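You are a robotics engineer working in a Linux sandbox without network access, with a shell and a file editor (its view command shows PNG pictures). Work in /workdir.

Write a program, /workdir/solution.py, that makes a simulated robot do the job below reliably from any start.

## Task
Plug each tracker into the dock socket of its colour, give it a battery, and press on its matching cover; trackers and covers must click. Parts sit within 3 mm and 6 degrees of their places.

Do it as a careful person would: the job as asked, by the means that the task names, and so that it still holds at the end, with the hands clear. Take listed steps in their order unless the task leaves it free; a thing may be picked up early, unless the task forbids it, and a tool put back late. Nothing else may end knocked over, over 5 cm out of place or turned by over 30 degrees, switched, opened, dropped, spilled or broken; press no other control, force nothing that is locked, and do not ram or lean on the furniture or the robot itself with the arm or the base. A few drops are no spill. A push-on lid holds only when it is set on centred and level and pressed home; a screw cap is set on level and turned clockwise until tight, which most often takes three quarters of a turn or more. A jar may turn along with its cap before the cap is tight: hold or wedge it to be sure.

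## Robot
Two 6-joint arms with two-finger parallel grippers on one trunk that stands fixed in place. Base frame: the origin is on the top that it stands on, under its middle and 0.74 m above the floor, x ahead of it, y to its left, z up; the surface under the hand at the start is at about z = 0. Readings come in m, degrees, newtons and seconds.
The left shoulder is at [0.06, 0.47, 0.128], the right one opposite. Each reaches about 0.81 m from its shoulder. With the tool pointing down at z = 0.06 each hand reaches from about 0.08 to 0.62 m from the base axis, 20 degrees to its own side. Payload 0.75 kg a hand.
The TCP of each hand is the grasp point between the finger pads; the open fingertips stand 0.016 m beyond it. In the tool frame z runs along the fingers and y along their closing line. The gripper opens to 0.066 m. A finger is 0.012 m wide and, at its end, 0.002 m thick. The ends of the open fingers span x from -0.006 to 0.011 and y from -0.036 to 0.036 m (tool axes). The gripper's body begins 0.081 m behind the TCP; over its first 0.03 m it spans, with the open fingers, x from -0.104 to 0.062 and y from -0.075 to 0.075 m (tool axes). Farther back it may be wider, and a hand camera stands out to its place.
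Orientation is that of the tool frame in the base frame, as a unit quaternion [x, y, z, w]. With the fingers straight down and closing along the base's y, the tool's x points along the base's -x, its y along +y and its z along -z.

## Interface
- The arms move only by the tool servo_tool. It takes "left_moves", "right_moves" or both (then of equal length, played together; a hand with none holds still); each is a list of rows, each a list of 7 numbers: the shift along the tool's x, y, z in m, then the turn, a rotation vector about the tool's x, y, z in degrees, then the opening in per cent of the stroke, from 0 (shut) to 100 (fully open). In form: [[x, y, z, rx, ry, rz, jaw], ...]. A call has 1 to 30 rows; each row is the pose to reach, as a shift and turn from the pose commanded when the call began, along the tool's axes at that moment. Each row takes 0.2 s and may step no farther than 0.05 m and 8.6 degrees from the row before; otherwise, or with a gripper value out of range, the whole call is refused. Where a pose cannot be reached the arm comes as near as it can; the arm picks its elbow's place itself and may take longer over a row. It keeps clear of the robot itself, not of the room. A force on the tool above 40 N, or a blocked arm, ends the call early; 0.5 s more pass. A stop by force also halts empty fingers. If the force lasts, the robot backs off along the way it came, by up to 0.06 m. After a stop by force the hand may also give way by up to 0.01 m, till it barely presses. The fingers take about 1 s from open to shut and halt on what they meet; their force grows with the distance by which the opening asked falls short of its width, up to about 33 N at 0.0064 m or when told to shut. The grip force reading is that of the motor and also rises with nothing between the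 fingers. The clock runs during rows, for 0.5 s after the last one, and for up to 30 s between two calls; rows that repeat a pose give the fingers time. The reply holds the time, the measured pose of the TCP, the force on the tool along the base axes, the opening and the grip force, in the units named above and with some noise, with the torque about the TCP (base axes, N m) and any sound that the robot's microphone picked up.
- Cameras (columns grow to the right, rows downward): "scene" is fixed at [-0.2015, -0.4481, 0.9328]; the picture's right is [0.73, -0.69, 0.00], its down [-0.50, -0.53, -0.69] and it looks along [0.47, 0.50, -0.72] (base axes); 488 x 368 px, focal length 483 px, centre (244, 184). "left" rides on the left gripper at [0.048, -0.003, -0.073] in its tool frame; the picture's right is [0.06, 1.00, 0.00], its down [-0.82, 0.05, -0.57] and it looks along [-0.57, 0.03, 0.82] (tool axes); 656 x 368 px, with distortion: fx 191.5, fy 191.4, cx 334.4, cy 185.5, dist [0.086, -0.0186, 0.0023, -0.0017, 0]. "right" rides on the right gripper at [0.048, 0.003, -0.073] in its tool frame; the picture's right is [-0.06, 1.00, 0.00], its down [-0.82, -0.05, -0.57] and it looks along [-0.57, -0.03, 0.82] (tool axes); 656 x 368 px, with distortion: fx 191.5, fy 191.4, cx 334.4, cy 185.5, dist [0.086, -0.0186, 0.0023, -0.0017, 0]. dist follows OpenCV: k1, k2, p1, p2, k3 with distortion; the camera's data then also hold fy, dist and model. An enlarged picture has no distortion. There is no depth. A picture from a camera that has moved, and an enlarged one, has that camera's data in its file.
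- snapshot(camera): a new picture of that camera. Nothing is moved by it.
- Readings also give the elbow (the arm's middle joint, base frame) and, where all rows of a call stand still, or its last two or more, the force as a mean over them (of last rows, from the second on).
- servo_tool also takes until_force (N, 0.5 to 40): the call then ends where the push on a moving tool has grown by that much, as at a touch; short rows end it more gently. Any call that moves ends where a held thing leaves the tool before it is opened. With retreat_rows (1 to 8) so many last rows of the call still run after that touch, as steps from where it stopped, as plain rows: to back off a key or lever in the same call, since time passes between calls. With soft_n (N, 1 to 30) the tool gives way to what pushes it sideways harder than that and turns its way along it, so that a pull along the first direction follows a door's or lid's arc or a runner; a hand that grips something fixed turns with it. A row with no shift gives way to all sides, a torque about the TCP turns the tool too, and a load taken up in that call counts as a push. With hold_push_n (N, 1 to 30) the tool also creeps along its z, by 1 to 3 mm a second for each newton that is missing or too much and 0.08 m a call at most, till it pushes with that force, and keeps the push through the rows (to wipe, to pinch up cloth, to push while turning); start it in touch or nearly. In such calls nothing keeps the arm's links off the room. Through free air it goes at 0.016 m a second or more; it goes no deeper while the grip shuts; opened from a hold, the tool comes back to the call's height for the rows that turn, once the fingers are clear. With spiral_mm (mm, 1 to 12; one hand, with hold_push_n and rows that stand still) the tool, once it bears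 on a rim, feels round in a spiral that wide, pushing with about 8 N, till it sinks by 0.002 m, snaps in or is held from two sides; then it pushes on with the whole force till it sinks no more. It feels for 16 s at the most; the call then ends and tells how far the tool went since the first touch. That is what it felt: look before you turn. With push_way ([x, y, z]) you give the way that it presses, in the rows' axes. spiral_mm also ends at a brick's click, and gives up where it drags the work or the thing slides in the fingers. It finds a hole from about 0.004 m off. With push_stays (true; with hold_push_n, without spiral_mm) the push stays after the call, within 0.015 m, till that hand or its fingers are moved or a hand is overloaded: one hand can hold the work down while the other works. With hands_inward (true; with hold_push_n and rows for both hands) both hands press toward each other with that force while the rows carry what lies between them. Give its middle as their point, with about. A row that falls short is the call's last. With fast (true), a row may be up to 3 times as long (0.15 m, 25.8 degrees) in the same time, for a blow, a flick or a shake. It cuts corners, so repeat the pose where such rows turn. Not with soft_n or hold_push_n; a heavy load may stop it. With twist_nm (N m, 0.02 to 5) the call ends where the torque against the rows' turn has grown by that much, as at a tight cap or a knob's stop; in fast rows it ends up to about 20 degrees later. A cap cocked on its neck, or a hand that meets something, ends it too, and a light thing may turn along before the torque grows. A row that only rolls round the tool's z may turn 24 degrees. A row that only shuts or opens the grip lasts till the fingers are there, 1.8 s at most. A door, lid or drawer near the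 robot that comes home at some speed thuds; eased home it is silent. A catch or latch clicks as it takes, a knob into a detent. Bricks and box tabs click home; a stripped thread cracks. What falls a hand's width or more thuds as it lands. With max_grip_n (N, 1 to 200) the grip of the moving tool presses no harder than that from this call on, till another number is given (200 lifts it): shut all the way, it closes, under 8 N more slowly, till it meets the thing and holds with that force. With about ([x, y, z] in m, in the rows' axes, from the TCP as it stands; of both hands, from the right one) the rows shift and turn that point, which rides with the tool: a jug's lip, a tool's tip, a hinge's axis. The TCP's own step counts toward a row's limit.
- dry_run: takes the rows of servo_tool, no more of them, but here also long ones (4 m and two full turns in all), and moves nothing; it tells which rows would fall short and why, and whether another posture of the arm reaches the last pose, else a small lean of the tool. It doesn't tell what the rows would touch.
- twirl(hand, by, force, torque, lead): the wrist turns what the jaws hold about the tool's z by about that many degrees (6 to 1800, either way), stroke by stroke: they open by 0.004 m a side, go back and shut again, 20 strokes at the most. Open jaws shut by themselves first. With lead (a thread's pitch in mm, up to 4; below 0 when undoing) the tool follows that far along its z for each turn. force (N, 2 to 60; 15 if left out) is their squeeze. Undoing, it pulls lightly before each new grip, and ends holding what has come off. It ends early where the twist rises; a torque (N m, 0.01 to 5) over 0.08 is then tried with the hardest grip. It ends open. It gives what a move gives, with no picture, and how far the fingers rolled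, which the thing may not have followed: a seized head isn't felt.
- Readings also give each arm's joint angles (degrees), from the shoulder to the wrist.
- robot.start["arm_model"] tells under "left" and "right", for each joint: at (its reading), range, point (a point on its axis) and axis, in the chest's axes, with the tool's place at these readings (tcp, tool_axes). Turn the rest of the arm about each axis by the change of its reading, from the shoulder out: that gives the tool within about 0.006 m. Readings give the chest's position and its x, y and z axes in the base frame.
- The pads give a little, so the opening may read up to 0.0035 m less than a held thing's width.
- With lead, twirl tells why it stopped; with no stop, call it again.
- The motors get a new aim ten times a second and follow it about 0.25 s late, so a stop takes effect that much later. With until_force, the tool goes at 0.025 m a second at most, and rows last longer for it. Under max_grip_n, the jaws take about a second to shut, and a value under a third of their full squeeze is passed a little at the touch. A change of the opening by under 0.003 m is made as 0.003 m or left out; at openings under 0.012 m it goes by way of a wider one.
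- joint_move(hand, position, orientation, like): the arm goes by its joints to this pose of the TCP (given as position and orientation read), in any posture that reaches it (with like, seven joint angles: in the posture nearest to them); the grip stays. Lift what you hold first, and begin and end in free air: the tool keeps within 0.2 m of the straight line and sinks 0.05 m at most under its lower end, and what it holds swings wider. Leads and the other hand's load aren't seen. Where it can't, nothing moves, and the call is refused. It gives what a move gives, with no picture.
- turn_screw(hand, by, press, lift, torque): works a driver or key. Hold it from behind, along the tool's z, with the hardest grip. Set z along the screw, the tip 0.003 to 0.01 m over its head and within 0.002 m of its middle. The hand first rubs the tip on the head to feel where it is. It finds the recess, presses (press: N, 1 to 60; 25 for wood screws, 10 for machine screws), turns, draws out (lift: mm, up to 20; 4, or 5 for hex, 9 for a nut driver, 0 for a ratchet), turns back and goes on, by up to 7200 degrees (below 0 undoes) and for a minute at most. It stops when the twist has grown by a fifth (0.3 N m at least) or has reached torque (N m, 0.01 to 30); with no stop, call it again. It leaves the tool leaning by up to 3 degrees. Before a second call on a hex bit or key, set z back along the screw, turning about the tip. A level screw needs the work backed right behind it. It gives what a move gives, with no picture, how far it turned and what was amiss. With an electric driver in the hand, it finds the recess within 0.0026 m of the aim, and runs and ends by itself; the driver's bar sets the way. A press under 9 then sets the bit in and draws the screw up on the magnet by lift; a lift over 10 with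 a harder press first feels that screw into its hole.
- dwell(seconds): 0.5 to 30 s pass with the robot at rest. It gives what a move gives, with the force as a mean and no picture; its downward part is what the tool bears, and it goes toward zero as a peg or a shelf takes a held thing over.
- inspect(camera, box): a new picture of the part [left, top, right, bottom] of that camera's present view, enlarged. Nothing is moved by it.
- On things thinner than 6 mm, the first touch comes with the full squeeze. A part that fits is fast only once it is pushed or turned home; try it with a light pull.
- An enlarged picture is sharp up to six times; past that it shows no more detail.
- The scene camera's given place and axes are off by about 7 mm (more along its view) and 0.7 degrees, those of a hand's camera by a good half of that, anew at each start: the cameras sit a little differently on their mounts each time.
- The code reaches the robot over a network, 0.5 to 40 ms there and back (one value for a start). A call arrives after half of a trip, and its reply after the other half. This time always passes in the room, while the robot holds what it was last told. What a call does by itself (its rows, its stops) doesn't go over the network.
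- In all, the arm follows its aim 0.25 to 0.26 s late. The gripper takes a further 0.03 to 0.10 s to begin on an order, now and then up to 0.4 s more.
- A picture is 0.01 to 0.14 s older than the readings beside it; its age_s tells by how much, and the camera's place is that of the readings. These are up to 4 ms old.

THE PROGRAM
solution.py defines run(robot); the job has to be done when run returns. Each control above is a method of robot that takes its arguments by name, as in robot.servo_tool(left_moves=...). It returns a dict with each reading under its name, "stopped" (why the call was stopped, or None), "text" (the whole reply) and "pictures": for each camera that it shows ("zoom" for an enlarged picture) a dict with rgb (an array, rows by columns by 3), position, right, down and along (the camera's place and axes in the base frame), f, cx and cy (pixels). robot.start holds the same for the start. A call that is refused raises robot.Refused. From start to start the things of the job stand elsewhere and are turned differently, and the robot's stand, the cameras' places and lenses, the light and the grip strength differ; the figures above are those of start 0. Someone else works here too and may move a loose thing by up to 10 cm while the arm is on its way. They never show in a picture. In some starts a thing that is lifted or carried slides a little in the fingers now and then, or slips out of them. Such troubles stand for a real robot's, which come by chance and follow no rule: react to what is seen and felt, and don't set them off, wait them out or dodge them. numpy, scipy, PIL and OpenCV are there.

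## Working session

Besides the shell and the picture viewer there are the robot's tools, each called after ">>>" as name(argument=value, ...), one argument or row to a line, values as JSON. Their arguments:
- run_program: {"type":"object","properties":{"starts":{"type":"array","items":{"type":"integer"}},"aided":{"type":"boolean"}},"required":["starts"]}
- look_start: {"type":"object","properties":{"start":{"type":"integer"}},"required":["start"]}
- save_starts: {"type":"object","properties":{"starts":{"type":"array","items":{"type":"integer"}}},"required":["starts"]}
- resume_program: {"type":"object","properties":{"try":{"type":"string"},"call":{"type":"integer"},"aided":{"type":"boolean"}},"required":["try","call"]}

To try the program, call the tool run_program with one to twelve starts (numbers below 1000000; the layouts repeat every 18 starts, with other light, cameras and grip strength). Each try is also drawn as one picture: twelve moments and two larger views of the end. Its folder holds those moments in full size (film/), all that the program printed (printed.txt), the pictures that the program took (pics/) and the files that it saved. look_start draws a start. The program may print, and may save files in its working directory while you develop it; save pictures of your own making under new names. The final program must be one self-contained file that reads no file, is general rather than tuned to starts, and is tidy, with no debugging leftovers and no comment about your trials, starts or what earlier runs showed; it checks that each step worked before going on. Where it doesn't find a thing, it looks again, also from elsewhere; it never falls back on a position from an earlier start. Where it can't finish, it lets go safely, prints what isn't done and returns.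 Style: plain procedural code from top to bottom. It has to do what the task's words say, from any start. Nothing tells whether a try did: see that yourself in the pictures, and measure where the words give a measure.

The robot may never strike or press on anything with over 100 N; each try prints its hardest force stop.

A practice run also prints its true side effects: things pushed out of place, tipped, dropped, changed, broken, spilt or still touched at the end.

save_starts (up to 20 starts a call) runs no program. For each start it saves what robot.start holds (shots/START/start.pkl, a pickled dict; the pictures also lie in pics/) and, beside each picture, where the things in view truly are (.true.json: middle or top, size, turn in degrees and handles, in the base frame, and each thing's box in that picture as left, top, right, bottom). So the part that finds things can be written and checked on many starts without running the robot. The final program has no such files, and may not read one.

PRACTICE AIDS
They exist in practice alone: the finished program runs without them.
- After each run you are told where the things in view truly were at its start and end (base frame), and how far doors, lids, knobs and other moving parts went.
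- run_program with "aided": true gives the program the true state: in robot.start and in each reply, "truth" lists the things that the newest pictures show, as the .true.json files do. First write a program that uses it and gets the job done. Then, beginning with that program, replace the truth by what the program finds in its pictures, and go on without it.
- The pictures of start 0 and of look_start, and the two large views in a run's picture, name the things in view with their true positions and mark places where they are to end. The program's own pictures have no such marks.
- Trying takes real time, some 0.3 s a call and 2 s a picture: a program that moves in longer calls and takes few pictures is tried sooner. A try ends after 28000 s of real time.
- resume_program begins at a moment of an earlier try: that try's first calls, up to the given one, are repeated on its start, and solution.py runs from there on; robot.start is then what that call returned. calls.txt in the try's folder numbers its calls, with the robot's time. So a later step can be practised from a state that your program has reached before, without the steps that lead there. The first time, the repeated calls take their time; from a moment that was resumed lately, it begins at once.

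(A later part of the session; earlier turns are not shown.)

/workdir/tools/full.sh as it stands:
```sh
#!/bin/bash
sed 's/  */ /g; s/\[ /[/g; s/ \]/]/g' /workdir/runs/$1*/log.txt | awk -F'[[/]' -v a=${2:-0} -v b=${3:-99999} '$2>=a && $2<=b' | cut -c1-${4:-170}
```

```bash
cd /workdir && grep -n "heard\|!!" runs/026_start110*/log.txt | cut -c1-200 | head -50; cat exp/dbg.py; tools/full.sh 026_start110 422 560 200 | grep -v "settle\|lower" 
```

```text
124:[260/59] !! snap
193:[397/81] !! it sank and bears again, or is held from two 
226:[459/83] !! the force on the tool passed its limit at 43 
242:[491/84] !! the force on the tool passed its limit at 46 
255:[517/85] !! the force on the tool passed its limit at 50 
268:[547/88] !! pop
296:[586/93] !! snap
383:[758/119] !! snap
560:[1063/166] !! snap
600:[1125/175] !! snap it sank and bears again, or is held from two 
645:[1201/184] !! the force on the tool passed its limit at 40 
647:[1202/184] !! snap the force on the tool passed its limit at 40 
import pickle,time,sys,traceback
np.set_printoptions(precision=2,suppress=True,linewidth=250)
T0=time.time();VIEWS=[];LOG=open('log.txt','w');DEV={}
def log(*a):
    r=DEV.get('robot');print(f"[{r.n}/{len(VIEWS)-1}]",*a,file=LOG,flush=True)
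def brief(p): return f"{p['kind'][:3]} {p['colour'][:2]} {(p['T'][:3,3]*1000).round()} up{up_axis(p['T'])} a{p['agree']:.2f} r{p['right']:.2f} v{p['visible']:.2f} m{p['merit']:.0f} {'ok' if p['sound'] else 'POOR'}"
def keep(view,hand):
    v=dict(view);v['rgb']=cv2.imencode('.jpg',np.clip(view['rgb']+0.5,0,255).astype(np.uint8),[1,97,cv2.IMWRITE_JPEG_SAMPLING_FACTOR,cv2.IMWRITE_JPEG_SAMPLING_FACTOR_444])[1];v['tag']=sys._getframe(2).f_code.co_name;v['hand']=hand;v['fits']=[]
    v['parts']=[dict(p) for p in WORLD['parts']];v['fitted']=[dict(p) for p in WORLD['fitted']];VIEWS.append(v)
def mark(view,p,others): VIEWS[-1]['fits'].append((p['T'],solids_of(p),others))
def dump(): pickle.dump({'views':VIEWS,'ARMS':ARMS,'WORLD':WORLD},open('state.pkl','wb'))
def err(A,B): return np.concatenate([(A[:3,3]-B[:3,3])*1000,turn_of(A[:3,:3]@B[:3,:3].T)])
class Rec:
    def __init__(s,robot,n=0): s.r=robot;s.n=n;s.start=robot.start;s.Refused=robot.Refused;DEV['robot']=s
    def __getattr__(s,k):
        f=getattr(s.r,k)
        def g(**a):
            s.n+=1;r=f(**a);s.last=r if k!='dry_run' else getattr(s,'last',r)
            if time.time()-T0>DEV.get('limit',4200): log('DEV LIMIT');raise SystemExit('dev limit')
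            x=[l for l in r['text'].split('\n') if l.startswith(('heard','stopped'))]
            if x: log('!!',*[l[l.find(':')+2:][:45] for l in x])
            return r
        return g
def checkpoint(robot,name,**more):
    A={h:{**a,'lens':{**a['lens'],'rgb':np.zeros(a['lens']['rgb'].shape[:2]+(0,),np.uint8)}} for h,a in ARMS.items()}
    pickle.dump({'n':robot.n,'ARMS':A,'WORLD':WORLD,'name':name,**more},open(f'ck_{robot.n}.pkl','wb'))
def restore(robot):
    import base64,zlib
    d=pickle.loads(zlib.decompress(base64.b64decode(STATE)));ARMS.update(d['ARMS']);WORLD.update(d['WORLD']);robot.n=d['n'];return d
main=run
def resumed(robot):
    d=restore(robot);work(robot,WORLD['done']);work(robot,WORLD['done'])
    for h in HANDS: stow(robot,h)
def run(robot):
    global T0
    robot=Rec(robot);t=T0=time.time()
    try: (resumed if 'STATE' in globals() else main)(robot)
    finally: log('real',round(time.time()-t),'cpu',round(time.process_time()));dump()
[422/83] tilted tra or [329. -1. 35.] up(0, 0, 1) a0.69 r0.88 v1.00 m1200 ok | tra or [328. -1. 35.] up(0, 0, 1) a0.69 r0.88 v1.00 m1191 ok [-0.4 0. 0.1 0.1 0.9 0.]
[422/83] seated tra or [329. -1. 35.] up(0, 0, 1) a0.69 r0.88 v1.00 m1200 ok [-0.8 0.4 0.6 -0.2 2.5 -0.]
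[445/83] press [0. 0. 0.2 0.2 -0.2 -0.] [6.6 12.4 19.5] 1
[447/83] press [0. 0.1 0.2 0.5 -0.3 -0.] [3.7 9.2 22.6] 1
[449/83] press [0.1 0.2 0.3 0.8 -0.6 -0.] [3.3 6.6 24.9] 1
[451/83] press [0.1 0.2 0.4 0.9 -0.7 -0.] [2. 6.3 28.] 1
[453/83] press [0.2 0.3 0.5 1.1 -0.8 -0.] [2.2 4.6 33.5] 1
[455/83] press [0.3 0.3 0.6 1.4 -0.8 -0.] [0.8 4.6 36.2] 1
[457/83] press [0.3 0.4 0.6 1.5 -0.9 -0.] [0.1 3.4 39.3] 1
[459/83] !! the force on the tool passed its limit at 43 
[462/84] tilted tra or [329. -1. 35.] up(0, 0, 1) a0.69 r0.87 v1.00 m1163 ok | tra or [328. -1. 35.] up(0, 0, 1) a0.69 r0.87 v1.00 m1161 ok [-0.6 0.1 0.2 0.3 1.2 0.1]
[462/84] seated tra or [329. -1. 35.] up(0, 0, 1) a0.69 r0.87 v1.00 m1163 ok [-0.6 0.3 0.5 -0.1 2.6 0.]
[487/84] press [0.3 0.5 0. 0.6 -0.3 -0.] [1.3 2.5 25.4] 1
[489/84] press [0.3 0.4 0.2 1.3 -0.7 -0.] [0.5 2.3 35.6] 1
[491/84] !! the force on the tool passed its limit at 46 
[494/85] tilted tra or [329. -1. 35.] up(0, 0, 1) a0.68 r0.87 v1.00 m1154 ok | tra or [328. -0. 35.] up(0, 0, 1) a0.69 r0.88 v1.00 m1157 ok [-0.6 0.2 0.2 0.4 1.2 0.1]
[494/85] seated tra or [329. -1. 35.] up(0, 0, 1) a0.68 r0.87 v1.00 m1154 ok [-0.6 0.4 0.4 0. 2.6 0.1]
[515/85] press [0. 0.1 0.4 1.1 -0.6 -0.] [0.3 1.8 33.7] 1
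[517/85] !! the force on the tool passed its limit at 50 
[519/85] PICK tracker orange left [0.33 -0.] (0, 0, 1) w 0.05 lean 3.0 cost 0.6 1
[520/85] renewed [0.6 0.9 -10.8 -0.5 0.4 -0.1] [-0.1 -0.6 -10.9 -0.9 0.6 -0.1]
[528/86] recognise tra or [328. -1. 34.] up(0, 0, 1) a0.77 r0.88 v1.00 m1132 ok [1104, 824, 837, 773, 491, 492, 489, 1132] [-0.3 -0.5 -0.6 -0.1 0.1 -0.2]
[538/88] close tra or [329. -1. 34.] up(0, 0, 1) a0.69 r0.86 v1.00 m1161 ok [0.2 0.1 -0.2 -0.1 0.2 -0.1]
[538/88] down [0.7 -0.1 -9.7] [3.8 -6.4 7.4]
[540/88] down [-0.7 1. -9.8] [3.5 -6. 6.]
[542/88] down [0.2 -0.8 -2.] [5.7 -7.6 6.9]
[544/88] down [-0. -0.4 -0.3] [2.3 -2.9 5.3]
[547/88] !! pop
[548/89] grip tra or [329. 0. 72.] up(0, 0, 1) a0.97 r0.93 v0.88 m1969 ok [-1.1 -0.5 -0.2 0.5 -2.5 -0.2] 0.049
[548/89] deliver 0 [0.33 -0. 0.04] 0.0
[551/90] grip tra or [330. 1. 76.] up(0, 0, 1) a0.97 r0.94 v0.88 m2143 ok [-0. 0. 0. -0. 0. -0.] 0.049
[554/91] grip tra or [332. -1. 59.] up(0, 0, 1) a0.88 r0.93 v0.89 m1631 ok [0. 0. -0. 0. 0. 0.] 0.049
[554/91] seat [0.4 -0. 0.2 0.1 0.1 -0.1] 0.96 668
[554/91] miss [-1.9 0.5 -7.5] 0.3
```

```bash
cd /workdir && grep -h " seated " runs/026*/log.txt | sed 's/up(0, 0, 1)//' | awk '{$1="";print}' | sort | cut -c1-130
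```

```text
 seated bat ye [ 285. -136. 44.] a0.96 r0.97 v1.00 m250 ok [-1. 1.3 -2.3 0.5 -0.9 -0.4]
 seated bat ye [ 286. -137. 45.] a0.89 r0.96 v1.00 m159 ok [-0.1 -0.4 -2.1 -0.1 -1.2 0. ]
 seated bat ye [ 342. -135. 44.] a0.99 r0.97 v1.00 m142 ok [ 0. -0.3 -2.7 0. -1.4 -0.3]
 seated bat ye [280. 85. 44.] a0.84 r0.97 v1.00 m160 ok [-0.3 0.1 -2.3 0. -1. 0.1]
 seated bat ye [282. -85. 44.] a0.60 r0.95 v1.00 m192 ok [ 1.2 0.3 -2.7 -0.4 1. 0. ]
 seated bat ye [282. 0. 44.] a0.78 r0.93 v1.00 m180 ok [ 0.9 0.5 -2.6 -0.1 1.2 -0.1]
 seated bat ye [287. -51. 44.] a0.86 r0.94 v1.00 m158 ok [ 0.7 0.5 -2.8 -0.4 1.5 -0.2]
 seated bat ye [287. -52. 44.] a0.97 r0.97 v1.00 m181 ok [ 0.1 0.3 -2.2 0. -1. 0.3]
 seated bat ye [287. 33. 45.] a0.82 r0.96 v1.00 m136 ok [ 0.3 -0.3 -2. -0.1 -1. 0.1]
 seated bat ye [288. 34. 45.] a0.98 r0.97 v1.00 m173 ok [ 0.2 1.3 -1.7 0.4 -1.2 -0.4]
 seated bat ye [329. -32. 44.] a0.99 r0.95 v1.00 m177 ok [-0.2 1.2 -3. 0.6 -1.5 -0.2]
 seated bat ye [329. -87. 46.] a0.91 r0.98 v1.00 m182 ok [-0.1 -0.5 -0.9 -0.1 -0.8 -0. ]
 seated bat ye [330. -1. 45.] a1.00 r0.95 v1.00 m32 POOR [ 0.9 0.4 -2. 0.6 -2.3 -0.9]
 seated bat ye [330. 137. 45.] a0.82 r0.93 v1.00 m120 ok [ 1.1 -0.2 -1.8 -0.8 -1.5 -0.4]
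 seated bat ye [330. 84. 45.] a0.99 r0.98 v1.00 m156 ok [ 0.1 -0.3 -1.4 -0.6 -0.5 0.3]
 seated bat ye [331. 52. 47.] a0.79 r0.93 v1.00 m176 ok [ 1.6 -0.3 0.3 0.7 -2.4 -0.7]
 seated bat ye [335. -39. 45.] a0.74 r0.97 v1.00 m172 ok [ 1.2 0.9 -1.6 0.8 -0.8 0.4]
 seated bat ye [335. -86. 44.] a0.94 r0.96 v1.00 m212 ok [-1. 0.9 -2.5 -0. -1.3 -0.1]
 seated bat ye [336. -1. 44.] a0.95 r0.95 v1.00 m187 ok [-0.6 1.1 -2.7 0.4 -1.5 0.2]
 seated bat ye [337. 44. 46.] a0.89 r0.92 v1.00 m162 ok [ 1.1 -0.2 -0.5 -0.1 -1.9 -0.2]
 seated bat ye [338. 82. 47.] a0.85 r0.96 v1.00 m153 ok [ 0.5 -0.2 0.6 0.1 -1.5 -0.1]
 seated bat ye [339. 129. 45.] a0.67 r0.94 v1.00 m171 ok [ 1.9 -0.3 -1.8 0.1 -2. -0.3]
 seated bat ye [341. -50. 44.] a0.99 r0.97 v1.00 m182 ok [-0.2 0. -2.5 -0.3 -1.1 -0.2]
 seated bat ye [343. 35. 44.] a1.00 r0.96 v1.00 m59 ok [ 1. -0.2 -2.6 0.1 -1.6 0.1]
 seated cov bl [281. 85. 59.] a1.00 r1.00 v1.00 m1593 ok [ 0.4 0.1 0.1 -0.2 -0.2 -0.1]
 seated cov bl [287. 34. 59.] a0.97 r1.00 v1.00 m1702 ok [ 0.2 0.5 0. 0.4 -0.3 -0.3]
 seated cov bl [288. 33. 59.] a0.84 r1.00 v1.00 m1651 ok [ 0.5 0.2 -0. 0.4 -1.4 0. ]
 seated cov bl [328. 137. 59.] a0.97 r1.00 v1.00 m1614 ok [-0.2 -0.3 0.8 -1.3 1.1 0.3]
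 seated cov bl [330. 84. 59.] a0.92 r1.00 v1.00 m1409 ok [ 0.4 0.2 0.5 0.4 -0.6 -0.2]
 seated cov bl [337. 83. 58.] a0.99 r1.00 v1.00 m1425 ok [ 0.3 0.4 -0.4 -0. -1.1 -0.2]
 seated cov bl [338. 130. 58.] a0.93 r1.00 v1.00 m1539 ok [ 0.1 0.1 -0.3 0.2 -0.4 -0.4]
 seated cov bl [342. 35. 59.] a0.99 r0.99 v1.00 m1515 ok [ 0.1 0.4 0. 0.6 -0.3 0. ]
 seated cov gr [ 286. -137. 59.] a0.99 r1.00 v1.00 m1525 ok [ 0.1 0.1 0.4 -0.4 -0.5 0.1]
 seated cov gr [ 287. -137. 59.] a0.96 r0.99 v1.00 m1624 ok [ 1.3 0.3 0.3 -1.2 -2.8 -0.8]
 seated cov gr [ 341. -135. 58.] a1.00 r0.99 v1.00 m1482 ok [-0.8 0.4 -0.1 0.4 2.9 0.2]
 seated cov gr [281. -86. 59.] a0.99 r0.99 v1.00 m1481 ok [ 0.2 -0.2 0.1 -0.1 -0.2 -0.3]
 seated cov gr [329. -33. 58.] a0.99 r0.99 v1.00 m1262 ok [-0. -0.2 -0.3 -0.6 -0.4 0.1]
 seated cov gr [330. -86. 59.] a0.96 r0.99 v1.00 m1554 ok [ 0.6 0.3 0.5 0.1 -0.5 0.2]
 seated cov gr [335. -40. 59.] a0.99 r0.99 v1.00 m1328 ok [ 0.6 0. -0. 0.2 -0.8 0.1]
 seated cov gr [335. -87. 59.] a0.98 r0.99 v1.00 m1578 ok [-1. 0.2 0.5 -0.6 3.7 -0.3]
 seated cov or [281. -0. 59.] a0.98 r1.00 v1.00 m1593 ok [ 0.1 -0. 0.2 -0.5 -0.4 -0.2]
 seated cov or [286. -52. 59.] a1.00 r0.99 v1.00 m1267 ok [ 0. 0. 0.4 -0.4 0. 0.3]
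 seated cov or [287. -53. 58.] a0.98 r1.00 v1.00 m1295 ok [ 0.4 0.1 -1.1 -0.7 -1.9 0.7]
 seated cov or [328. 52. 59.] a0.95 r0.99 v1.00 m1591 ok [-0.7 -0.5 0.3 -0.7 2.8 -0.8]
 seated cov or [330. -1. 60.] a1.00 r0.95 v1.00 m1321 ok [ 0.8 -0.3 1. 0.2 -0.8 0.1]
 seated cov or [336. -2. 59.] a1.00 r1.00 v1.00 m1974 ok [-0.5 0.2 -0.1 -0.3 2.1 -0.1]
 seated cov or [336. 44. 60.] a0.97 r0.99 v1.00 m1551 ok [ 0.2 -0.4 1. -0.4 -0.1 -0.3]
 seated cov or [342. -51. 59.] a0.87 r1.00 v1.00 m1490 ok [ 0.1 -0.6 0.3 -0.5 1.3 0.4]
 seated tra bl [282. 84. 34.] a0.86 r0.97 v1.00 m1211 ok [ 0.9 -0.1 -0.8 -0.1 -2.4 0.1]
 seated tra bl [287. 34. 34.] a1.00 r0.95 v1.00 m1522 ok [ 0.3 0.3 -0.9 -0. 0.5 0.2]
 seated tra bl [289. 32. 33.] a0.94 r0.99 v1.00 m1106 ok [ 1.6 -0.4 -1.2 -1.6 -4.4 0.4]
 seated tra bl [330. 138. 34.] a1.00 r0.99 v1.00 m1146 ok [ 1.7 0.2 -0.6 0. -4. -0.3]
 seated tra bl [331. 84. 35.] a1.00 r0.97 v1.00 m1319 ok [ 1.5 0.1 0.1 0.7 -3.1 -0.2]
 seated tra bl [338. 83. 34.] a0.99 r0.97 v1.00 m1666 ok [ 0.4 0.4 -0.8 -0.2 0.5 -0.2]
 seated tra bl [339. 129. 34.] a0.99 r0.99 v1.00 m1299 ok [ 1.7 -0.1 -0.7 -0.1 -4. -0.4]
 seated tra bl [344. 35. 34.] a0.95 r0.98 v1.00 m1129 ok [ 1.8 0.2 -0.6 0.6 -4.4 -0.4]
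 seated tra gr [ 286. -137. 34.] a0.97 r0.93 v1.00 m1516 ok [ 0.3 0.5 -0.3 -0.2 0.6 -0.2]
 seated tra gr [ 287. -136. 33.] a0.90 r0.93 v1.00 m1526 ok [ 0.4 0.5 -1.1 0.2 0.6 0.1]
 seated tra gr [ 341. -134. 32.] a0.81 r0.95 v1.00 m945 ok [-0.1 0.6 -2.3 -0.2 -0.4 -0.1]
 seated tra gr [281. -85. 33.] a0.88 r0.92 v1.00 m1622 ok [ 0.9 0.1 -1.2 -0.5 0.5 -0.2]
 seated tra gr [330. -33. 34.] a0.99 r0.95 v1.00 m1674 ok [ 0.4 0.1 -0.8 0. 0.7 0. ]
 seated tra gr [330. -86. 34.] a1.00 r0.96 v1.00 m1153 ok [ 1. 0.5 -0.1 1. -2.7 -0. ]
 seated tra gr [334. -40. 34.] a0.99 r0.91 v1.00 m1550 ok [ 0.5 0.7 -0.6 0.2 0.4 0.3]
 seated tra gr [337. -86. 34.] a0.91 r0.98 v1.00 m1257 ok [ 1.7 1. -0.2 1. -4.4 -0.5]
 seated tra or [282. 0. 34.] a1.00 r0.95 v1.00 m1272 ok [ 1.3 0.6 -0.3 0.6 -3.7 -0.2]
 seated tra or [286. -52. 34.] a0.69 r0.86 v1.00 m1122 ok [-0.9 -0.1 -0.4 -0.6 2.8 0.1]
 seated tra or [289. -52. 35.] a1.00 r0.96 v1.00 m1320 ok [ 1.9 0.8 -0. -0.2 -4.3 0.4]
 seated tra or [329. -1. 35.] a0.68 r0.87 v1.00 m1154 ok [-0.6 0.4 0.4 0. 2.6 0.1]
 seated tra or [329. -1. 35.] a0.69 r0.87 v1.00 m1095 ok [-0.3 -0. -0. -0.6 2.7 -0.3]
 seated tra or [329. -1. 35.] a0.69 r0.87 v1.00 m1163 ok [-0.6 0.3 0.5 -0.1 2.6 0. ]
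 seated tra or [329. -1. 35.] a0.69 r0.88 v1.00 m1200 ok [-0.8 0.4 0.6 -0.2 2.5 -0. ]
 seated tra or [330. 53. 35.] a1.00 r0.95 v1.00 m1211 ok [ 1.4 0.6 -0. 0.7 -4. -0.8]
 seated tra or [337. -2. 34.] a0.98 r0.95 v1.00 m1550 ok [ 0.4 0.7 -0.2 0.1 0.8 0.2]
 seated tra or [337. 45. 34.] a1.00 r0.95 v1.00 m1310 ok [ 1.4 -0. -0.4 0.1 -3.2 -0.3]
 seated tra or [343. -50. 34.] a1.00 r0.96 v1.00 m1286 ok [ 1.8 0.4 -0.9 0.4 -3.7 -0.2]
```

```bash
cd /workdir && cat tools/build.py && python3 tools/build.py && python3 -m py_compile solution.py && wc solution.py && (python3 -m pyflakes solution.py 2>&1 | head) ; sed -n 1,460p solution.py
```

```text
"""build.py [exp files or ck_*.pkl ...] : concatenates src (+ exp) to solution.py; with no arguments the final file (no #D lines)"""
import glob,sys,base64,zlib,pickle
s=''.join(open(f).read() for f in sorted(glob.glob('/workdir/src/*.py')))
if len(sys.argv)==1: s=''.join(l for l in s.splitlines(True) if not l.rstrip().endswith('#D'))
for f in sys.argv[1:]:
    if f.endswith('.pkl'):
        d=pickle.load(open(glob.glob(f)[0],'rb'));print('call',d['n'],d['name'])
        s+='\n\nSTATE=%r\n'%base64.b64encode(zlib.compress(pickle.dumps(d)))
    else: s+='\n\n'+open(f).read()
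open('/workdir/solution.py','w').write(s)
compile(s,'solution.py','exec');print(len(s.splitlines()),'lines')
1666 lines
 1666 10433 81141 solution.py
python3.13: No module named pyflakes
"""Plugs the trackers into the dock, gives each a battery and presses on its cover."""
import functools
import itertools
import re

import cv2
import numpy as np
from scipy.optimize import least_squares
from scipy.spatial.transform import Rotation

MM = 0.001
UP = np.array([0.0, 0.0, 1.0])


# ---------------------------------------------------------------- poses

def pose(position=(0, 0, 0), rotation=None):
    T = np.eye(4)
    T[:3, 3] = position
    if rotation is not None:
        T[:3, :3] = rotation
    return T


def turn(vector):
    """Rotation matrix of a rotation vector in degrees."""
    return cv2.Rodrigues(np.radians(np.asarray(vector, float)))[0]


def turn_of(R):
    """Rotation vector in degrees of a rotation matrix or a pose."""
    return np.degrees(Rotation.from_matrix(R[:3, :3]).as_rotvec())


def spin(x=0.0, y=0.0, z=0.0):
    return pose(rotation=turn([x, y, z]))


def inverse(T):
    return pose(-T[:3, :3].T @ T[:3, 3], T[:3, :3].T)


def apply(T, points):
    return np.asarray(points) @ T[:3, :3].T + T[:3, 3]


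def shifted(T, shift):
    return pose(T[:3, 3] + shift, T[:3, :3])


def length(v):
    return float(np.linalg.norm(v))


def apart(A, B):
    """Distance and angle between two poses."""
    return length(A[:3, 3] - B[:3, 3]), length(turn_of(A[:3, :3].T @ B[:3, :3]))


def between(A, B, share):
    return pose(A[:3, 3] + share * (B[:3, 3] - A[:3, 3]),
                turn(share * turn_of(B[:3, :3] @ A[:3, :3].T)) @ A[:3, :3])


def swing(a, b):
    """The smallest rotation that takes direction a to direction b."""
    axis = np.cross(a, b)
    return turn(axis / max(length(axis), 1e-9) * np.degrees(np.arctan2(length(axis), np.dot(a, b))))


# ---------------------------------------------------------------- solids

def solid(bottom, top, paint):
    """Convex solid between two outlines (mm) whose corners match."""
    corners = np.vstack([bottom, top]) * MM
    n = len(bottom)
    faces = [list(range(n)), list(range(n, 2 * n))]
    faces += [[i, (i + 1) % n, n + (i + 1) % n, n + i] for i in range(n)]
    planes = []
    for face in faces:
        p = corners[face] - corners[face].mean(0)
        normal = np.cross(p, np.roll(p, -1, 0)).sum(0)
        normal /= length(normal) * np.sign(normal @ (corners[face].mean(0) - corners.mean(0)))
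        planes.append([*normal, normal @ corners[face].mean(0)])
    edges = [(i + k, (i + 1) % n + k) for i in range(n) for k in (0, n)] + [(i, i + n) for i in range(n)]
    return {"corners": corners, "planes": np.array(planes), "edges": corners[np.array(edges)], "paint": paint,
            "middle": corners.mean(0), "radius": np.linalg.norm(corners - corners.mean(0), axis=1).max()}


def block(half_x, half_y, z0, z1, paint, x=0.0, y=0.0):
    outline = [(x - half_x, y - half_y), (x + half_x, y - half_y), (x + half_x, y + half_y), (x - half_x, y + half_y)]
    return solid([(*p, z0) for p in outline], [(*p, z1) for p in outline], paint)


def trapezoid(narrow, wide, half_y, z):
    return [(-narrow, -half_y, z), (narrow, -half_y, z), (wide, half_y, z), (-wide, half_y, z)]


def first_hit(bodies, origin, rays):
    """For each ray: the number of the solid that it meets first (or -1), its face and the distance."""
    which = np.full(len(rays), -1)
    face = np.zeros(len(rays), int)
    depth = np.full(len(rays), np.inf)
    rays, squares = np.ascontiguousarray(rays.T), np.einsum("ij,ij->i", rays, rays)
    for number, (T, s) in enumerate((T, s) for T, solids in bodies for s in solids):
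        way = T[:3, :3] @ s["middle"] + T[:3, 3] - origin
        close = np.flatnonzero((way @ rays) ** 2 > (way @ way - s["radius"] ** 2) * squares)
        if len(close):
            normals = s["planes"][:, :3] @ T[:3, :3].T
            slope = normals @ rays.take(close, 1) + 1e-13
            t = (s["planes"][:, 3] - normals @ (origin - T[:3, 3]))[:, None] / slope
            entry = np.where(slope < 0, t, -np.inf)
            near = entry.max(0)
            hit = (near > 0) & (near < np.where(slope > 0, t, np.inf).min(0)) & (near < depth[close])
            which[close[hit]], face[close[hit]], depth[close[hit]] = number, entry[:, hit].argmax(0), near[hit]
    return which, face, depth


# ---------------------------------------------------------------- the things

COLOURS = ("blue", "orange", "green")
HANDS = ("left", "right")
DOCK_TOP = 0.035
SOCKET_PITCH = 0.085
ENTRY = {"tracker": 0.0124, "battery": 0.018, "cover": 0.0064}
SEAT_HEIGHT = {"tracker": -0.0004, "battery": 0.0116, "cover": 0.0236}

ARMS = {}
WORLD = {"dock": None, "sockets": {}, "parts": [], "fitted": [], "props": [], "failed": [], "clicks": 0, "time": 0.0}


@functools.lru_cache
def part_solids(kind, colour):
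    """A part in its own frame: x along it, z up when it is fitted, the origin under its body."""
    if kind == "tracker":
        return [block(24.8, 13.8, 0.2, 23.8, colour), block(22, 11, 23.8, 30, "dark"),
                solid(trapezoid(15.5, 19.1, 7.5, -10), trapezoid(15.5, 19.1, 7.5, 0.2), "dark"),
                solid(trapezoid(14.3, 17.3, 6.2, -12), trapezoid(15.5, 19.1, 7.5, -10), "dark"),
                block(15.6, 6.7, 30, 30.05, "slot"), block(18.6, 0.05, 2.6, 16.8, "light", y=-13.8)]
    if kind == "cover":
        dot = [(4.25 * np.cos(a), 4.25 * np.sin(a)) for a in np.arange(8) * np.pi / 4]
        return [block(24.8, 13.75, 0.2, 24.8, colour), solid([(*p, 24.8) for p in dot], [(*p, 25.4) for p in dot], "light")]
    return [block(14.8, 5.8, 0, 32, "shell"), block(14.3, 5.2, 32, 32.05, "yellow"), block(14.5, 5.85, 24, 31.3, "yellow")]


def solids_of(part):
    return part_solids(part["kind"], part["colour"])


def prop_solids():
    """The leaflet on its stand and the two holders, each with its origin under its middle."""
    wedge = [(-96, 0), (96, 0), (38, 265)]
    return [[solid([(-210, *p) for p in wedge], [(210, *p) for p in wedge], "grey")],
            [block(42.5, 100, 0, 22, "grey")], [block(30, 90, 0, 20, "grey")]]


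def corners_of(part):
    return np.vstack([s["corners"] for s in solids_of(part)])


def middle_of(part):
    corners = corners_of(part)
    return apply(part["T"], (corners.min(0) + corners.max(0)) / 2)


def resting(kind, up):
    """A part's pose on the table when this axis of it points up."""
    R = swing(np.array(up, float), UP) if up[2] >= 0 else turn([180, 0, 0])
    corners = corners_of({"kind": kind, "colour": None}) @ R.T
    low, high = corners.min(0), corners.max(0)
    return pose(np.array([-(low[0] + high[0]) / 2, -(low[1] + high[1]) / 2, -low[2]]), R)


def up_axis(T):
    """The axis of a part that points up most nearly."""
    k = int(np.abs(T[2, :3]).argmax())
    return tuple(int(np.sign(T[2, k])) * (i == k) for i in range(3))


def seat(kind, colour):
    return WORLD["dock"] @ pose([WORLD["sockets"][colour], 0, SEAT_HEIGHT[kind]])


def dock_solids(sockets):
    """The dock with its origin on the middle of its top, x along it and y away from the robot."""
    solids = [block(134.6, 49.7, -DOCK_TOP / MM, 0, "plain")]
    for colour, x in sockets.items():
        solids += [block(33.9, 30.2, 0, 0.05, colour, x / MM), block(24.4, 13, 0, 0.15, "dark", x / MM)]
    return solids


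def finger_solids(width, paint="hidden", margin=0.0):
    """Both fingers in the tool frame."""
    solids = []
    for side in (1, -1):
        def section(x0, x1, y0, y1, z):
            y0, y1 = (side * (width / MM / 2 + y) for y in (y0 - margin, y1 + margin))
            return [(x0 - margin, y0, z), (x1 + margin, y0, z), (x1 + margin, y1, z), (x0 - margin, y1, z)]
        solids.append(solid(section(-1.7, 8.3, -0.1, 1.5, 16 + margin), section(-20.5, 18.9, 5.2, 24.4, -36), paint))
        solids.append(solid(section(-20.7, 26.3, 5.2, 50, -36), section(-28.7, 29.3, 8, 50, -70), "hidden"))
    return solids


# ---------------------------------------------------------------- pictures

HUES = {"orange": (4, 38), "yellow": (38, 70), "green": (92, 168), "blue": (185, 240)}


def soft(x):
    return 1.0 / (1.0 + np.exp(-np.clip(x, -30, 30)))


def likeness(rgb, paint):
    """How well colours (last axis) agree with a paint, from 0 to 1."""
    red, green, blue = np.moveaxis(rgb, -1, 0)
    bright = np.maximum(np.maximum(red, green), blue)
    saturation = (bright - np.minimum(np.minimum(red, green), blue)) / (bright + 6)
    hue = np.degrees(np.arctan2(np.sqrt(3) * (green - blue), 2 * red - green - blue)) % 360
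    vivid = soft((saturation - np.clip(0.37 - 0.0009 * bright, 0.19, 0.31)) / 0.016) * soft((bright - 34) / 3)
    low, high = HUES.get(paint, HUES["green"])
    tinted = soft((hue - low) / 1.5) * soft((high - hue) / 1.5)
    if paint in HUES:
        return vivid * tinted
    table = (1 - vivid) * tinted * soft((saturation - 0.1) / 0.012) * soft((bright - 45) / 4)
    plain = 1 - vivid - table
    return {"table": table, "plain": plain, "grey": plain * soft((bright - 90) / 8), "light": plain * soft((bright - 105) / 8),
            "dark": plain * soft((105 - bright) / 8), "shell": soft((0.31 - saturation) / 0.02) * soft((bright - 50) / 5)}[paint]


def view_of(picture, tint=1.0):
    axes = np.column_stack([picture["right"], picture["down"], picture["along"]])
    return {"T": pose(picture["position"], Rotation.from_matrix(axes).as_matrix()), "f": picture["f"],
            "middle": np.array([picture["cx"], picture["cy"]]) - 0.5,
            "rgb": cv2.GaussianBlur((picture["rgb"] * tint).astype(np.float32), (0, 0), 0.7), "fingers": []}


def project(view, points):
    p = (np.asarray(points) - view["T"][:3, 3]) @ view["T"][:3, :3]
    return view["middle"] + view["f"] * p[..., :2] / np.maximum(p[..., 2:], 0.005)


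def rays_of(view, pixels):
    flat = (np.asarray(pixels) - view["middle"]) / view["f"]
    return np.concatenate([flat, np.ones_like(flat[..., :1])], -1) @ view["T"][:3, :3].T


def on_level(view, pixels, z):
    """Where the rays through these pixels meet the level z."""
    rays = rays_of(view, pixels)
    return view["T"][:3, 3] + rays * (z - view["T"][2, 3]) / np.minimum(rays[..., 2:], -0.02)


def inside(view, pixels, margin=0):
    rows, columns = view["rgb"].shape[:2]
    return ((pixels >= margin) & (pixels <= np.array([columns, rows]) - 1 - margin)).all(-1)


def colours_at(view, pixels):
    pixels = pixels.astype(np.float32)
    return cv2.remap(view["rgb"], pixels[..., 0], pixels[..., 1], cv2.INTER_LINEAR, borderMode=cv2.BORDER_REPLICATE)


def pixel_size(view, T):
    return max(float((T[:3, 3] - view["T"][:3, 3]) @ view["T"][:3, 2]), 0.04) / view["f"]


def visible_edges(view, T, solids, others):
    """Points on the model's visible edges, with their normal in the picture and the paints on both sides."""
    edges = np.vstack([s["edges"] for s in solids])
    sizes = np.linalg.norm(edges[:, 1] - edges[:, 0], axis=1)
    step = max(2.0 * pixel_size(view, T), sizes.sum() / 4000)
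    counts = (sizes / step).astype(int)
    edge = np.repeat(np.arange(len(edges)), counts)
    share = (np.arange(counts.sum()) - np.repeat(np.cumsum(counts) - counts, counts) + 1.0) / (counts[edge] + 1.0)
    way = (edges[:, 1] - edges[:, 0])[edge]
    local = edges[edge, 0] + way * share[:, None]
    depth = apply(inverse(view["T"]) @ T, local)[:, 2]
    pixels = project(view, apply(T, local))
    along = project(view, apply(T, local + way / sizes[edge, None] * step)) - pixels
    stride = np.linalg.norm(along, axis=1)
    keep = inside(view, pixels, 3) & (depth > 0.02) & (stride > 0.25 * step * view["f"] / np.maximum(depth, 0.02))
    local, pixels, depth, edge, share = local[keep], pixels[keep], depth[keep], edge[keep], share[keep]
    normal = along[keep][:, ::-1] * [1, -1] / stride[keep, None]
    bodies = [(T, solids)] + list(others) + view["fingers"]
    paints = np.array([s["paint"] for _, group in bodies for s in group] + ["other"])
    sides = []
    for offset in (-0.1, 0.1, -2.0, 2.0):
        sides.append(first_hit(bodies, view["T"][:3, 3], rays_of(view, pixels + offset * normal)))
    (a, face_a, depth_a), (b, face_b, depth_b) = sides[:2]
    slack = 0.0004 + 1.2 * depth / view["f"]
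    own_a = (a >= 0) & (a < len(solids)) & (np.abs(depth_a - depth) < slack)
    own_b = (b >= 0) & (b < len(solids)) & (np.abs(depth_b - depth) < slack)
    keep = (own_a | own_b) & (np.minimum(depth_a, depth_b) > depth - slack) & ((a != b) | (face_a != face_b))
    paint_a, paint_b = paints[sides[2][0]], paints[sides[3][0]]
    keep &= ~np.isin(paint_a, ("hidden", "slot")) & ~np.isin(paint_b, ("hidden", "slot"))
    keep &= (paint_a == paints[a]) & (paint_b == paints[b]) | (paint_a == paint_b)
    keep &= (paint_a != paint_b) | np.isin(paint_a, COLOURS) & (a == b) & (paint_a == paints[a])
    keep &= np.isin(paint_a, COLOURS + ("yellow",)) | np.isin(paint_b, COLOURS + ("yellow",)) \
        | own_a & (paint_a != "plain") | own_b & (paint_b != "plain")
    return {"local": local[keep], "pixels": pixels[keep], "normal": normal[keep], "edge": edge[keep],
            "share": share[keep], "a": paint_a[keep], "b": paint_b[keep]}


def side_likeness(own, facing, paint, facing_paint):
    """How well the colours on one side of an edge fit the paint that the model has there."""
    if paint == "dark":
        return soft((115 - own.max(-1)) / 8) * np.maximum(likeness(own, paint), soft((facing.max(-1) - own.max(-1) - 10) / 4))
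    if paint not in ("other", "plain"):
        return likeness(own, paint)
    if facing_paint == "dark":
        return np.maximum(soft((own.max(-1) - facing.max(-1) - 14) / 4), likeness(own, "table") * likeness(facing, "dark"))
    if facing_paint == "grey":
        return likeness(own, "table")
    if facing_paint in ("light", "shell"):
        return soft((np.abs(own - facing).max(-1) - 18) / 4)
    return 1.0 - likeness(own, facing_paint)


def find_edges(view, points, reach):
    """Seeks each edge point along its normal; gives the offsets in pixels and how sure each one is."""
    reach = int(np.ceil(reach))
    steps = np.arange(-reach - 3, reach + 4)
    line = points["pixels"][:, None] + steps[None, :, None] * points["normal"][:, None]
    profile = colours_at(view, line)
    slope = np.linalg.norm(profile[:, 2:] - profile[:, :-2], axis=-1) / 2
    before, middle, after = slope[:, 1:-3], slope[:, 2:-2], slope[:, 3:-1]
    rgb_a, rgb_b = profile[:, 1:-5], profile[:, 5:-1]
    score = (middle >= before) * (middle > after) * inside(view, line[:, 3:-3], 2) * middle / (middle + 4.0)
    for a, b in set(zip(points["a"], points["b"])):
        rows = (points["a"] == a) & (points["b"] == b)
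        score[rows] *= side_likeness(rgb_a[rows], rgb_b[rows], a, b) * side_likeness(rgb_b[rows], rgb_a[rows], b, a)
        if a == b:
            score[rows] *= soft((np.abs(profile[rows, :-6] - profile[rows, 6:]).max(-1) - 12) / 3)
    best = (score * np.exp(-0.5 * (steps[3:-3] / (1.2 * reach)) ** 2)).argmax(1)
    pick = np.arange(len(best)), best
    bend = np.minimum(before[pick] - 2 * middle[pick] + after[pick], -1e-6)
    return steps[3:-3][best] + np.clip(0.5 * (before[pick] - after[pick]) / bend, -0.5, 0.5), score[pick]


def fit(view, guess, solids, others=(), reach=0.006, slack=(0.02, 10.0), start=None, axes=np.eye(3)):
    """Moves a model until its edges lie on those of the picture.

    slack tells how far the pose may be from the guess (m and degrees, one number or one for each of the axes).
    Gives the pose, the share of the edges that agree and their number.
    """
    T = (guess if start is None else start).copy()
    stiffness = np.concatenate([1 / np.broadcast_to(slack[0], 3), 1 / np.radians(np.broadcast_to(slack[1], 3))])
    frame = np.kron(np.eye(2), axes)
    prior = frame * stiffness ** 2 @ frame.T
    size = pixel_size(view, T)
    width = float(np.clip(reach / size, 3, 45))
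    final = max(2.0, 0.0005 / size)
    widths = [max(width * 0.62 ** k, final) for k in range(2 + int(np.log(max(width / final, 1)) / 0.47))]
    agree, count = 0.0, 0
    for width in widths[:1] + widths + [final]:
        points = visible_edges(view, T, solids, others)
        count = len(points["local"])
        if count < 12:
            return T, 0.0, 0
        offset, sure = find_edges(view, points, width)
        target = points["pixels"] + offset[:, None] * points["normal"]
        trust = np.where(sure > 0.2, sure, 0) * np.where(points["a"] == points["b"], 0.3, 1.0)
        for _ in range(4):
            world = apply(T, points["local"])
            miss = ((target - project(view, world)) * points["normal"]).sum(1)
            p = apply(inverse(view["T"]), world)
            n = points["normal"]
            g = np.column_stack([n, -(n * p[:, :2]).sum(1) / p[:, 2]]) * view["f"] / p[:, 2:] @ view["T"][:3, :3].T
            J = np.hstack([g, np.cross(world - T[:3, 3], g)])
            noise = max(0.3 * width, 0.5)
            weight = trust / (1 + (miss / noise) ** 2) ** 2 / noise ** 2 * min(1.0, 100 / count)
            back = np.concatenate([guess[:3, 3] - T[:3, 3], np.radians(turn_of(guess[:3, :3] @ T[:3, :3].T))])
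            step = np.linalg.solve((J.T * weight) @ J + prior, J.T @ (weight * miss) + prior @ back)
            T = pose(T[:3, 3] + step[:3], turn(np.degrees(step[3:])) @ T[:3, :3])
        outline = points["a"] != points["b"]
        agree = float(((trust > 0) & (np.abs(miss) < 0.7 * final))[outline].mean()) if outline.any() else 0.0
    return T, agree, count


# ---------------------------------------------------------------- kinematics

def learn_arm(robot, hand):
    """Takes the arm's measures from the robot's own description."""
    model = robot.start["arm_model"][hand]
    points = np.array(model["point"])
    upper = points[3] - points[1]
    heading = np.radians(model["at"][0]) * model["axis"][0][2]
    outward = upper[0] * np.cos(heading) + upper[1] * np.sin(heading)
    read = pose(robot.start[hand + "_position"], Rotation.from_quat(robot.start[hand + "_orientation"]).as_matrix())
    camera = inverse(read) @ view_of(robot.start["pictures"][hand])["T"]
    return {"sign": model["axis"][0][2], "shoulder": points[1] + robot.start["chest position"],
            "upper": length(upper), "bend": np.degrees(np.arctan2(outward, upper[2])) - model["at"][1],
            "fore": length(points[5] - points[3]), "hand": length(np.array(model["tcp"]) - points[5]),
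            "range": np.array(model["range"])[[0, 1, 3, 4, 5, 6]], "lens": robot.start["pictures"][hand],
            "camera": camera, "mount": camera, "offsets": np.zeros(6), "base": np.eye(4),
            "tint": np.ones(3), "aim": read, "sure": False, "jaw": 100.0, "held": None,
            "lag": np.array([[-0.1, 0.2, 0.1, -0.2, -0.3, -0.2], [0.2, 2.4, 0.7, 0.3, 0.45, 0.2]])}


def axis_turns(axis, degrees):
    c, s = np.cos(np.radians(degrees)), np.sin(np.radians(degrees))
    R = np.zeros(np.shape(degrees) + (3, 3))
    i, j = (axis + 1) % 3, (axis + 2) % 3
    R[..., axis, axis] = 1
    R[..., i, i], R[..., i, j], R[..., j, i], R[..., j, j] = c, -s, s, c
    return R


def forward(hand, q):
    """Tool poses of joint angles (degrees); takes stacks as well."""
    arm, q = ARMS[hand], np.asarray(q, float)
    waist = axis_turns(2, arm["sign"] * q[..., 0])
    upper = waist @ axis_turns(1, q[..., 1] + arm["bend"])
    fore = waist @ axis_turns(1, q[..., 1] + q[..., 2])
    R = fore @ axis_turns(2, arm["sign"] * q[..., 3]) @ axis_turns(1, q[..., 4]) @ axis_turns(2, arm["sign"] * q[..., 5])
    T = np.zeros(q.shape[:-1] + (4, 4))
    T[..., :3, :3], T[..., 3, 3] = R, 1
    T[..., :3, 3] = arm["shoulder"] + arm["upper"] * upper[..., 2] + arm["fore"] * fore[..., 2] + arm["hand"] * R[..., 2]
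    return T


def joints(hand, T):
    """Joint angles of tool poses, elbow up; out of reach, the arm is stretched."""
    arm = ARMS[hand]
    wrist = T[..., :3, 3] - arm["hand"] * T[..., :3, 2] - arm["shoulder"]
    out, up = np.hypot(wrist[..., 0], wrist[..., 1]), wrist[..., 2]
    span, a, b = np.hypot(out, up), arm["upper"], arm["fore"]
    waist = np.degrees(np.arctan2(wrist[..., 1], wrist[..., 0]))
    upper = np.arctan2(out, up) - np.arccos(np.clip((a * a + span * span - b * b) / (2 * a * span), -1, 1))
    fore = np.degrees(np.arctan2(out - a * np.sin(upper), up - a * np.cos(upper)))
    M = np.swapaxes(axis_turns(2, waist) @ axis_turns(1, fore), -1, -2) @ T[..., :3, :3]
    shoulder = np.degrees(upper) - arm["bend"]
    return np.stack([arm["sign"] * waist, shoulder, fore - shoulder,
                     arm["sign"] * np.degrees(np.arctan2(M[..., 1, 2], M[..., 0, 2])),
                     np.degrees(np.arccos(np.clip(M[..., 2, 2], -1, 1))),
                     arm["sign"] * np.degrees(np.arctan2(M[..., 2, 1], -M[..., 2, 0]))], -1)


def placed(hand, q):
    """Where the tool really is at these joint readings."""
    return ARMS[hand]["base"] @ forward(hand, q + ARMS[hand]["offsets"])


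def posture(hand, T):
    """The joint readings at which the tool really has this pose."""
    return joints(hand, inverse(ARMS[hand]["base"]) @ T) - ARMS[hand]["offsets"]


# ---------------------------------------------------------------- moving and looking

DEAD_BAND = np.array([0.06, 0.2, 0.25, 0.2, 0.25, 0.25])
BACKLASH = np.array([0.6, -2.9, -1.0, 0.8, 1.1, 0.7])


def note(reply):
    """Keeps the readings of a reply and counts the clicks heard."""
    for hand, arm in ARMS.items():
        arm["read"] = pose(reply[hand + "_position"], Rotation.from_quat(reply[hand + "_orientation"]).as_matrix())
        arm["width"], arm["force"] = reply[hand + "_width"], np.array(reply[hand + "_force"])
        arm["joints"] = list(reply[hand + "_joint angles"])
```

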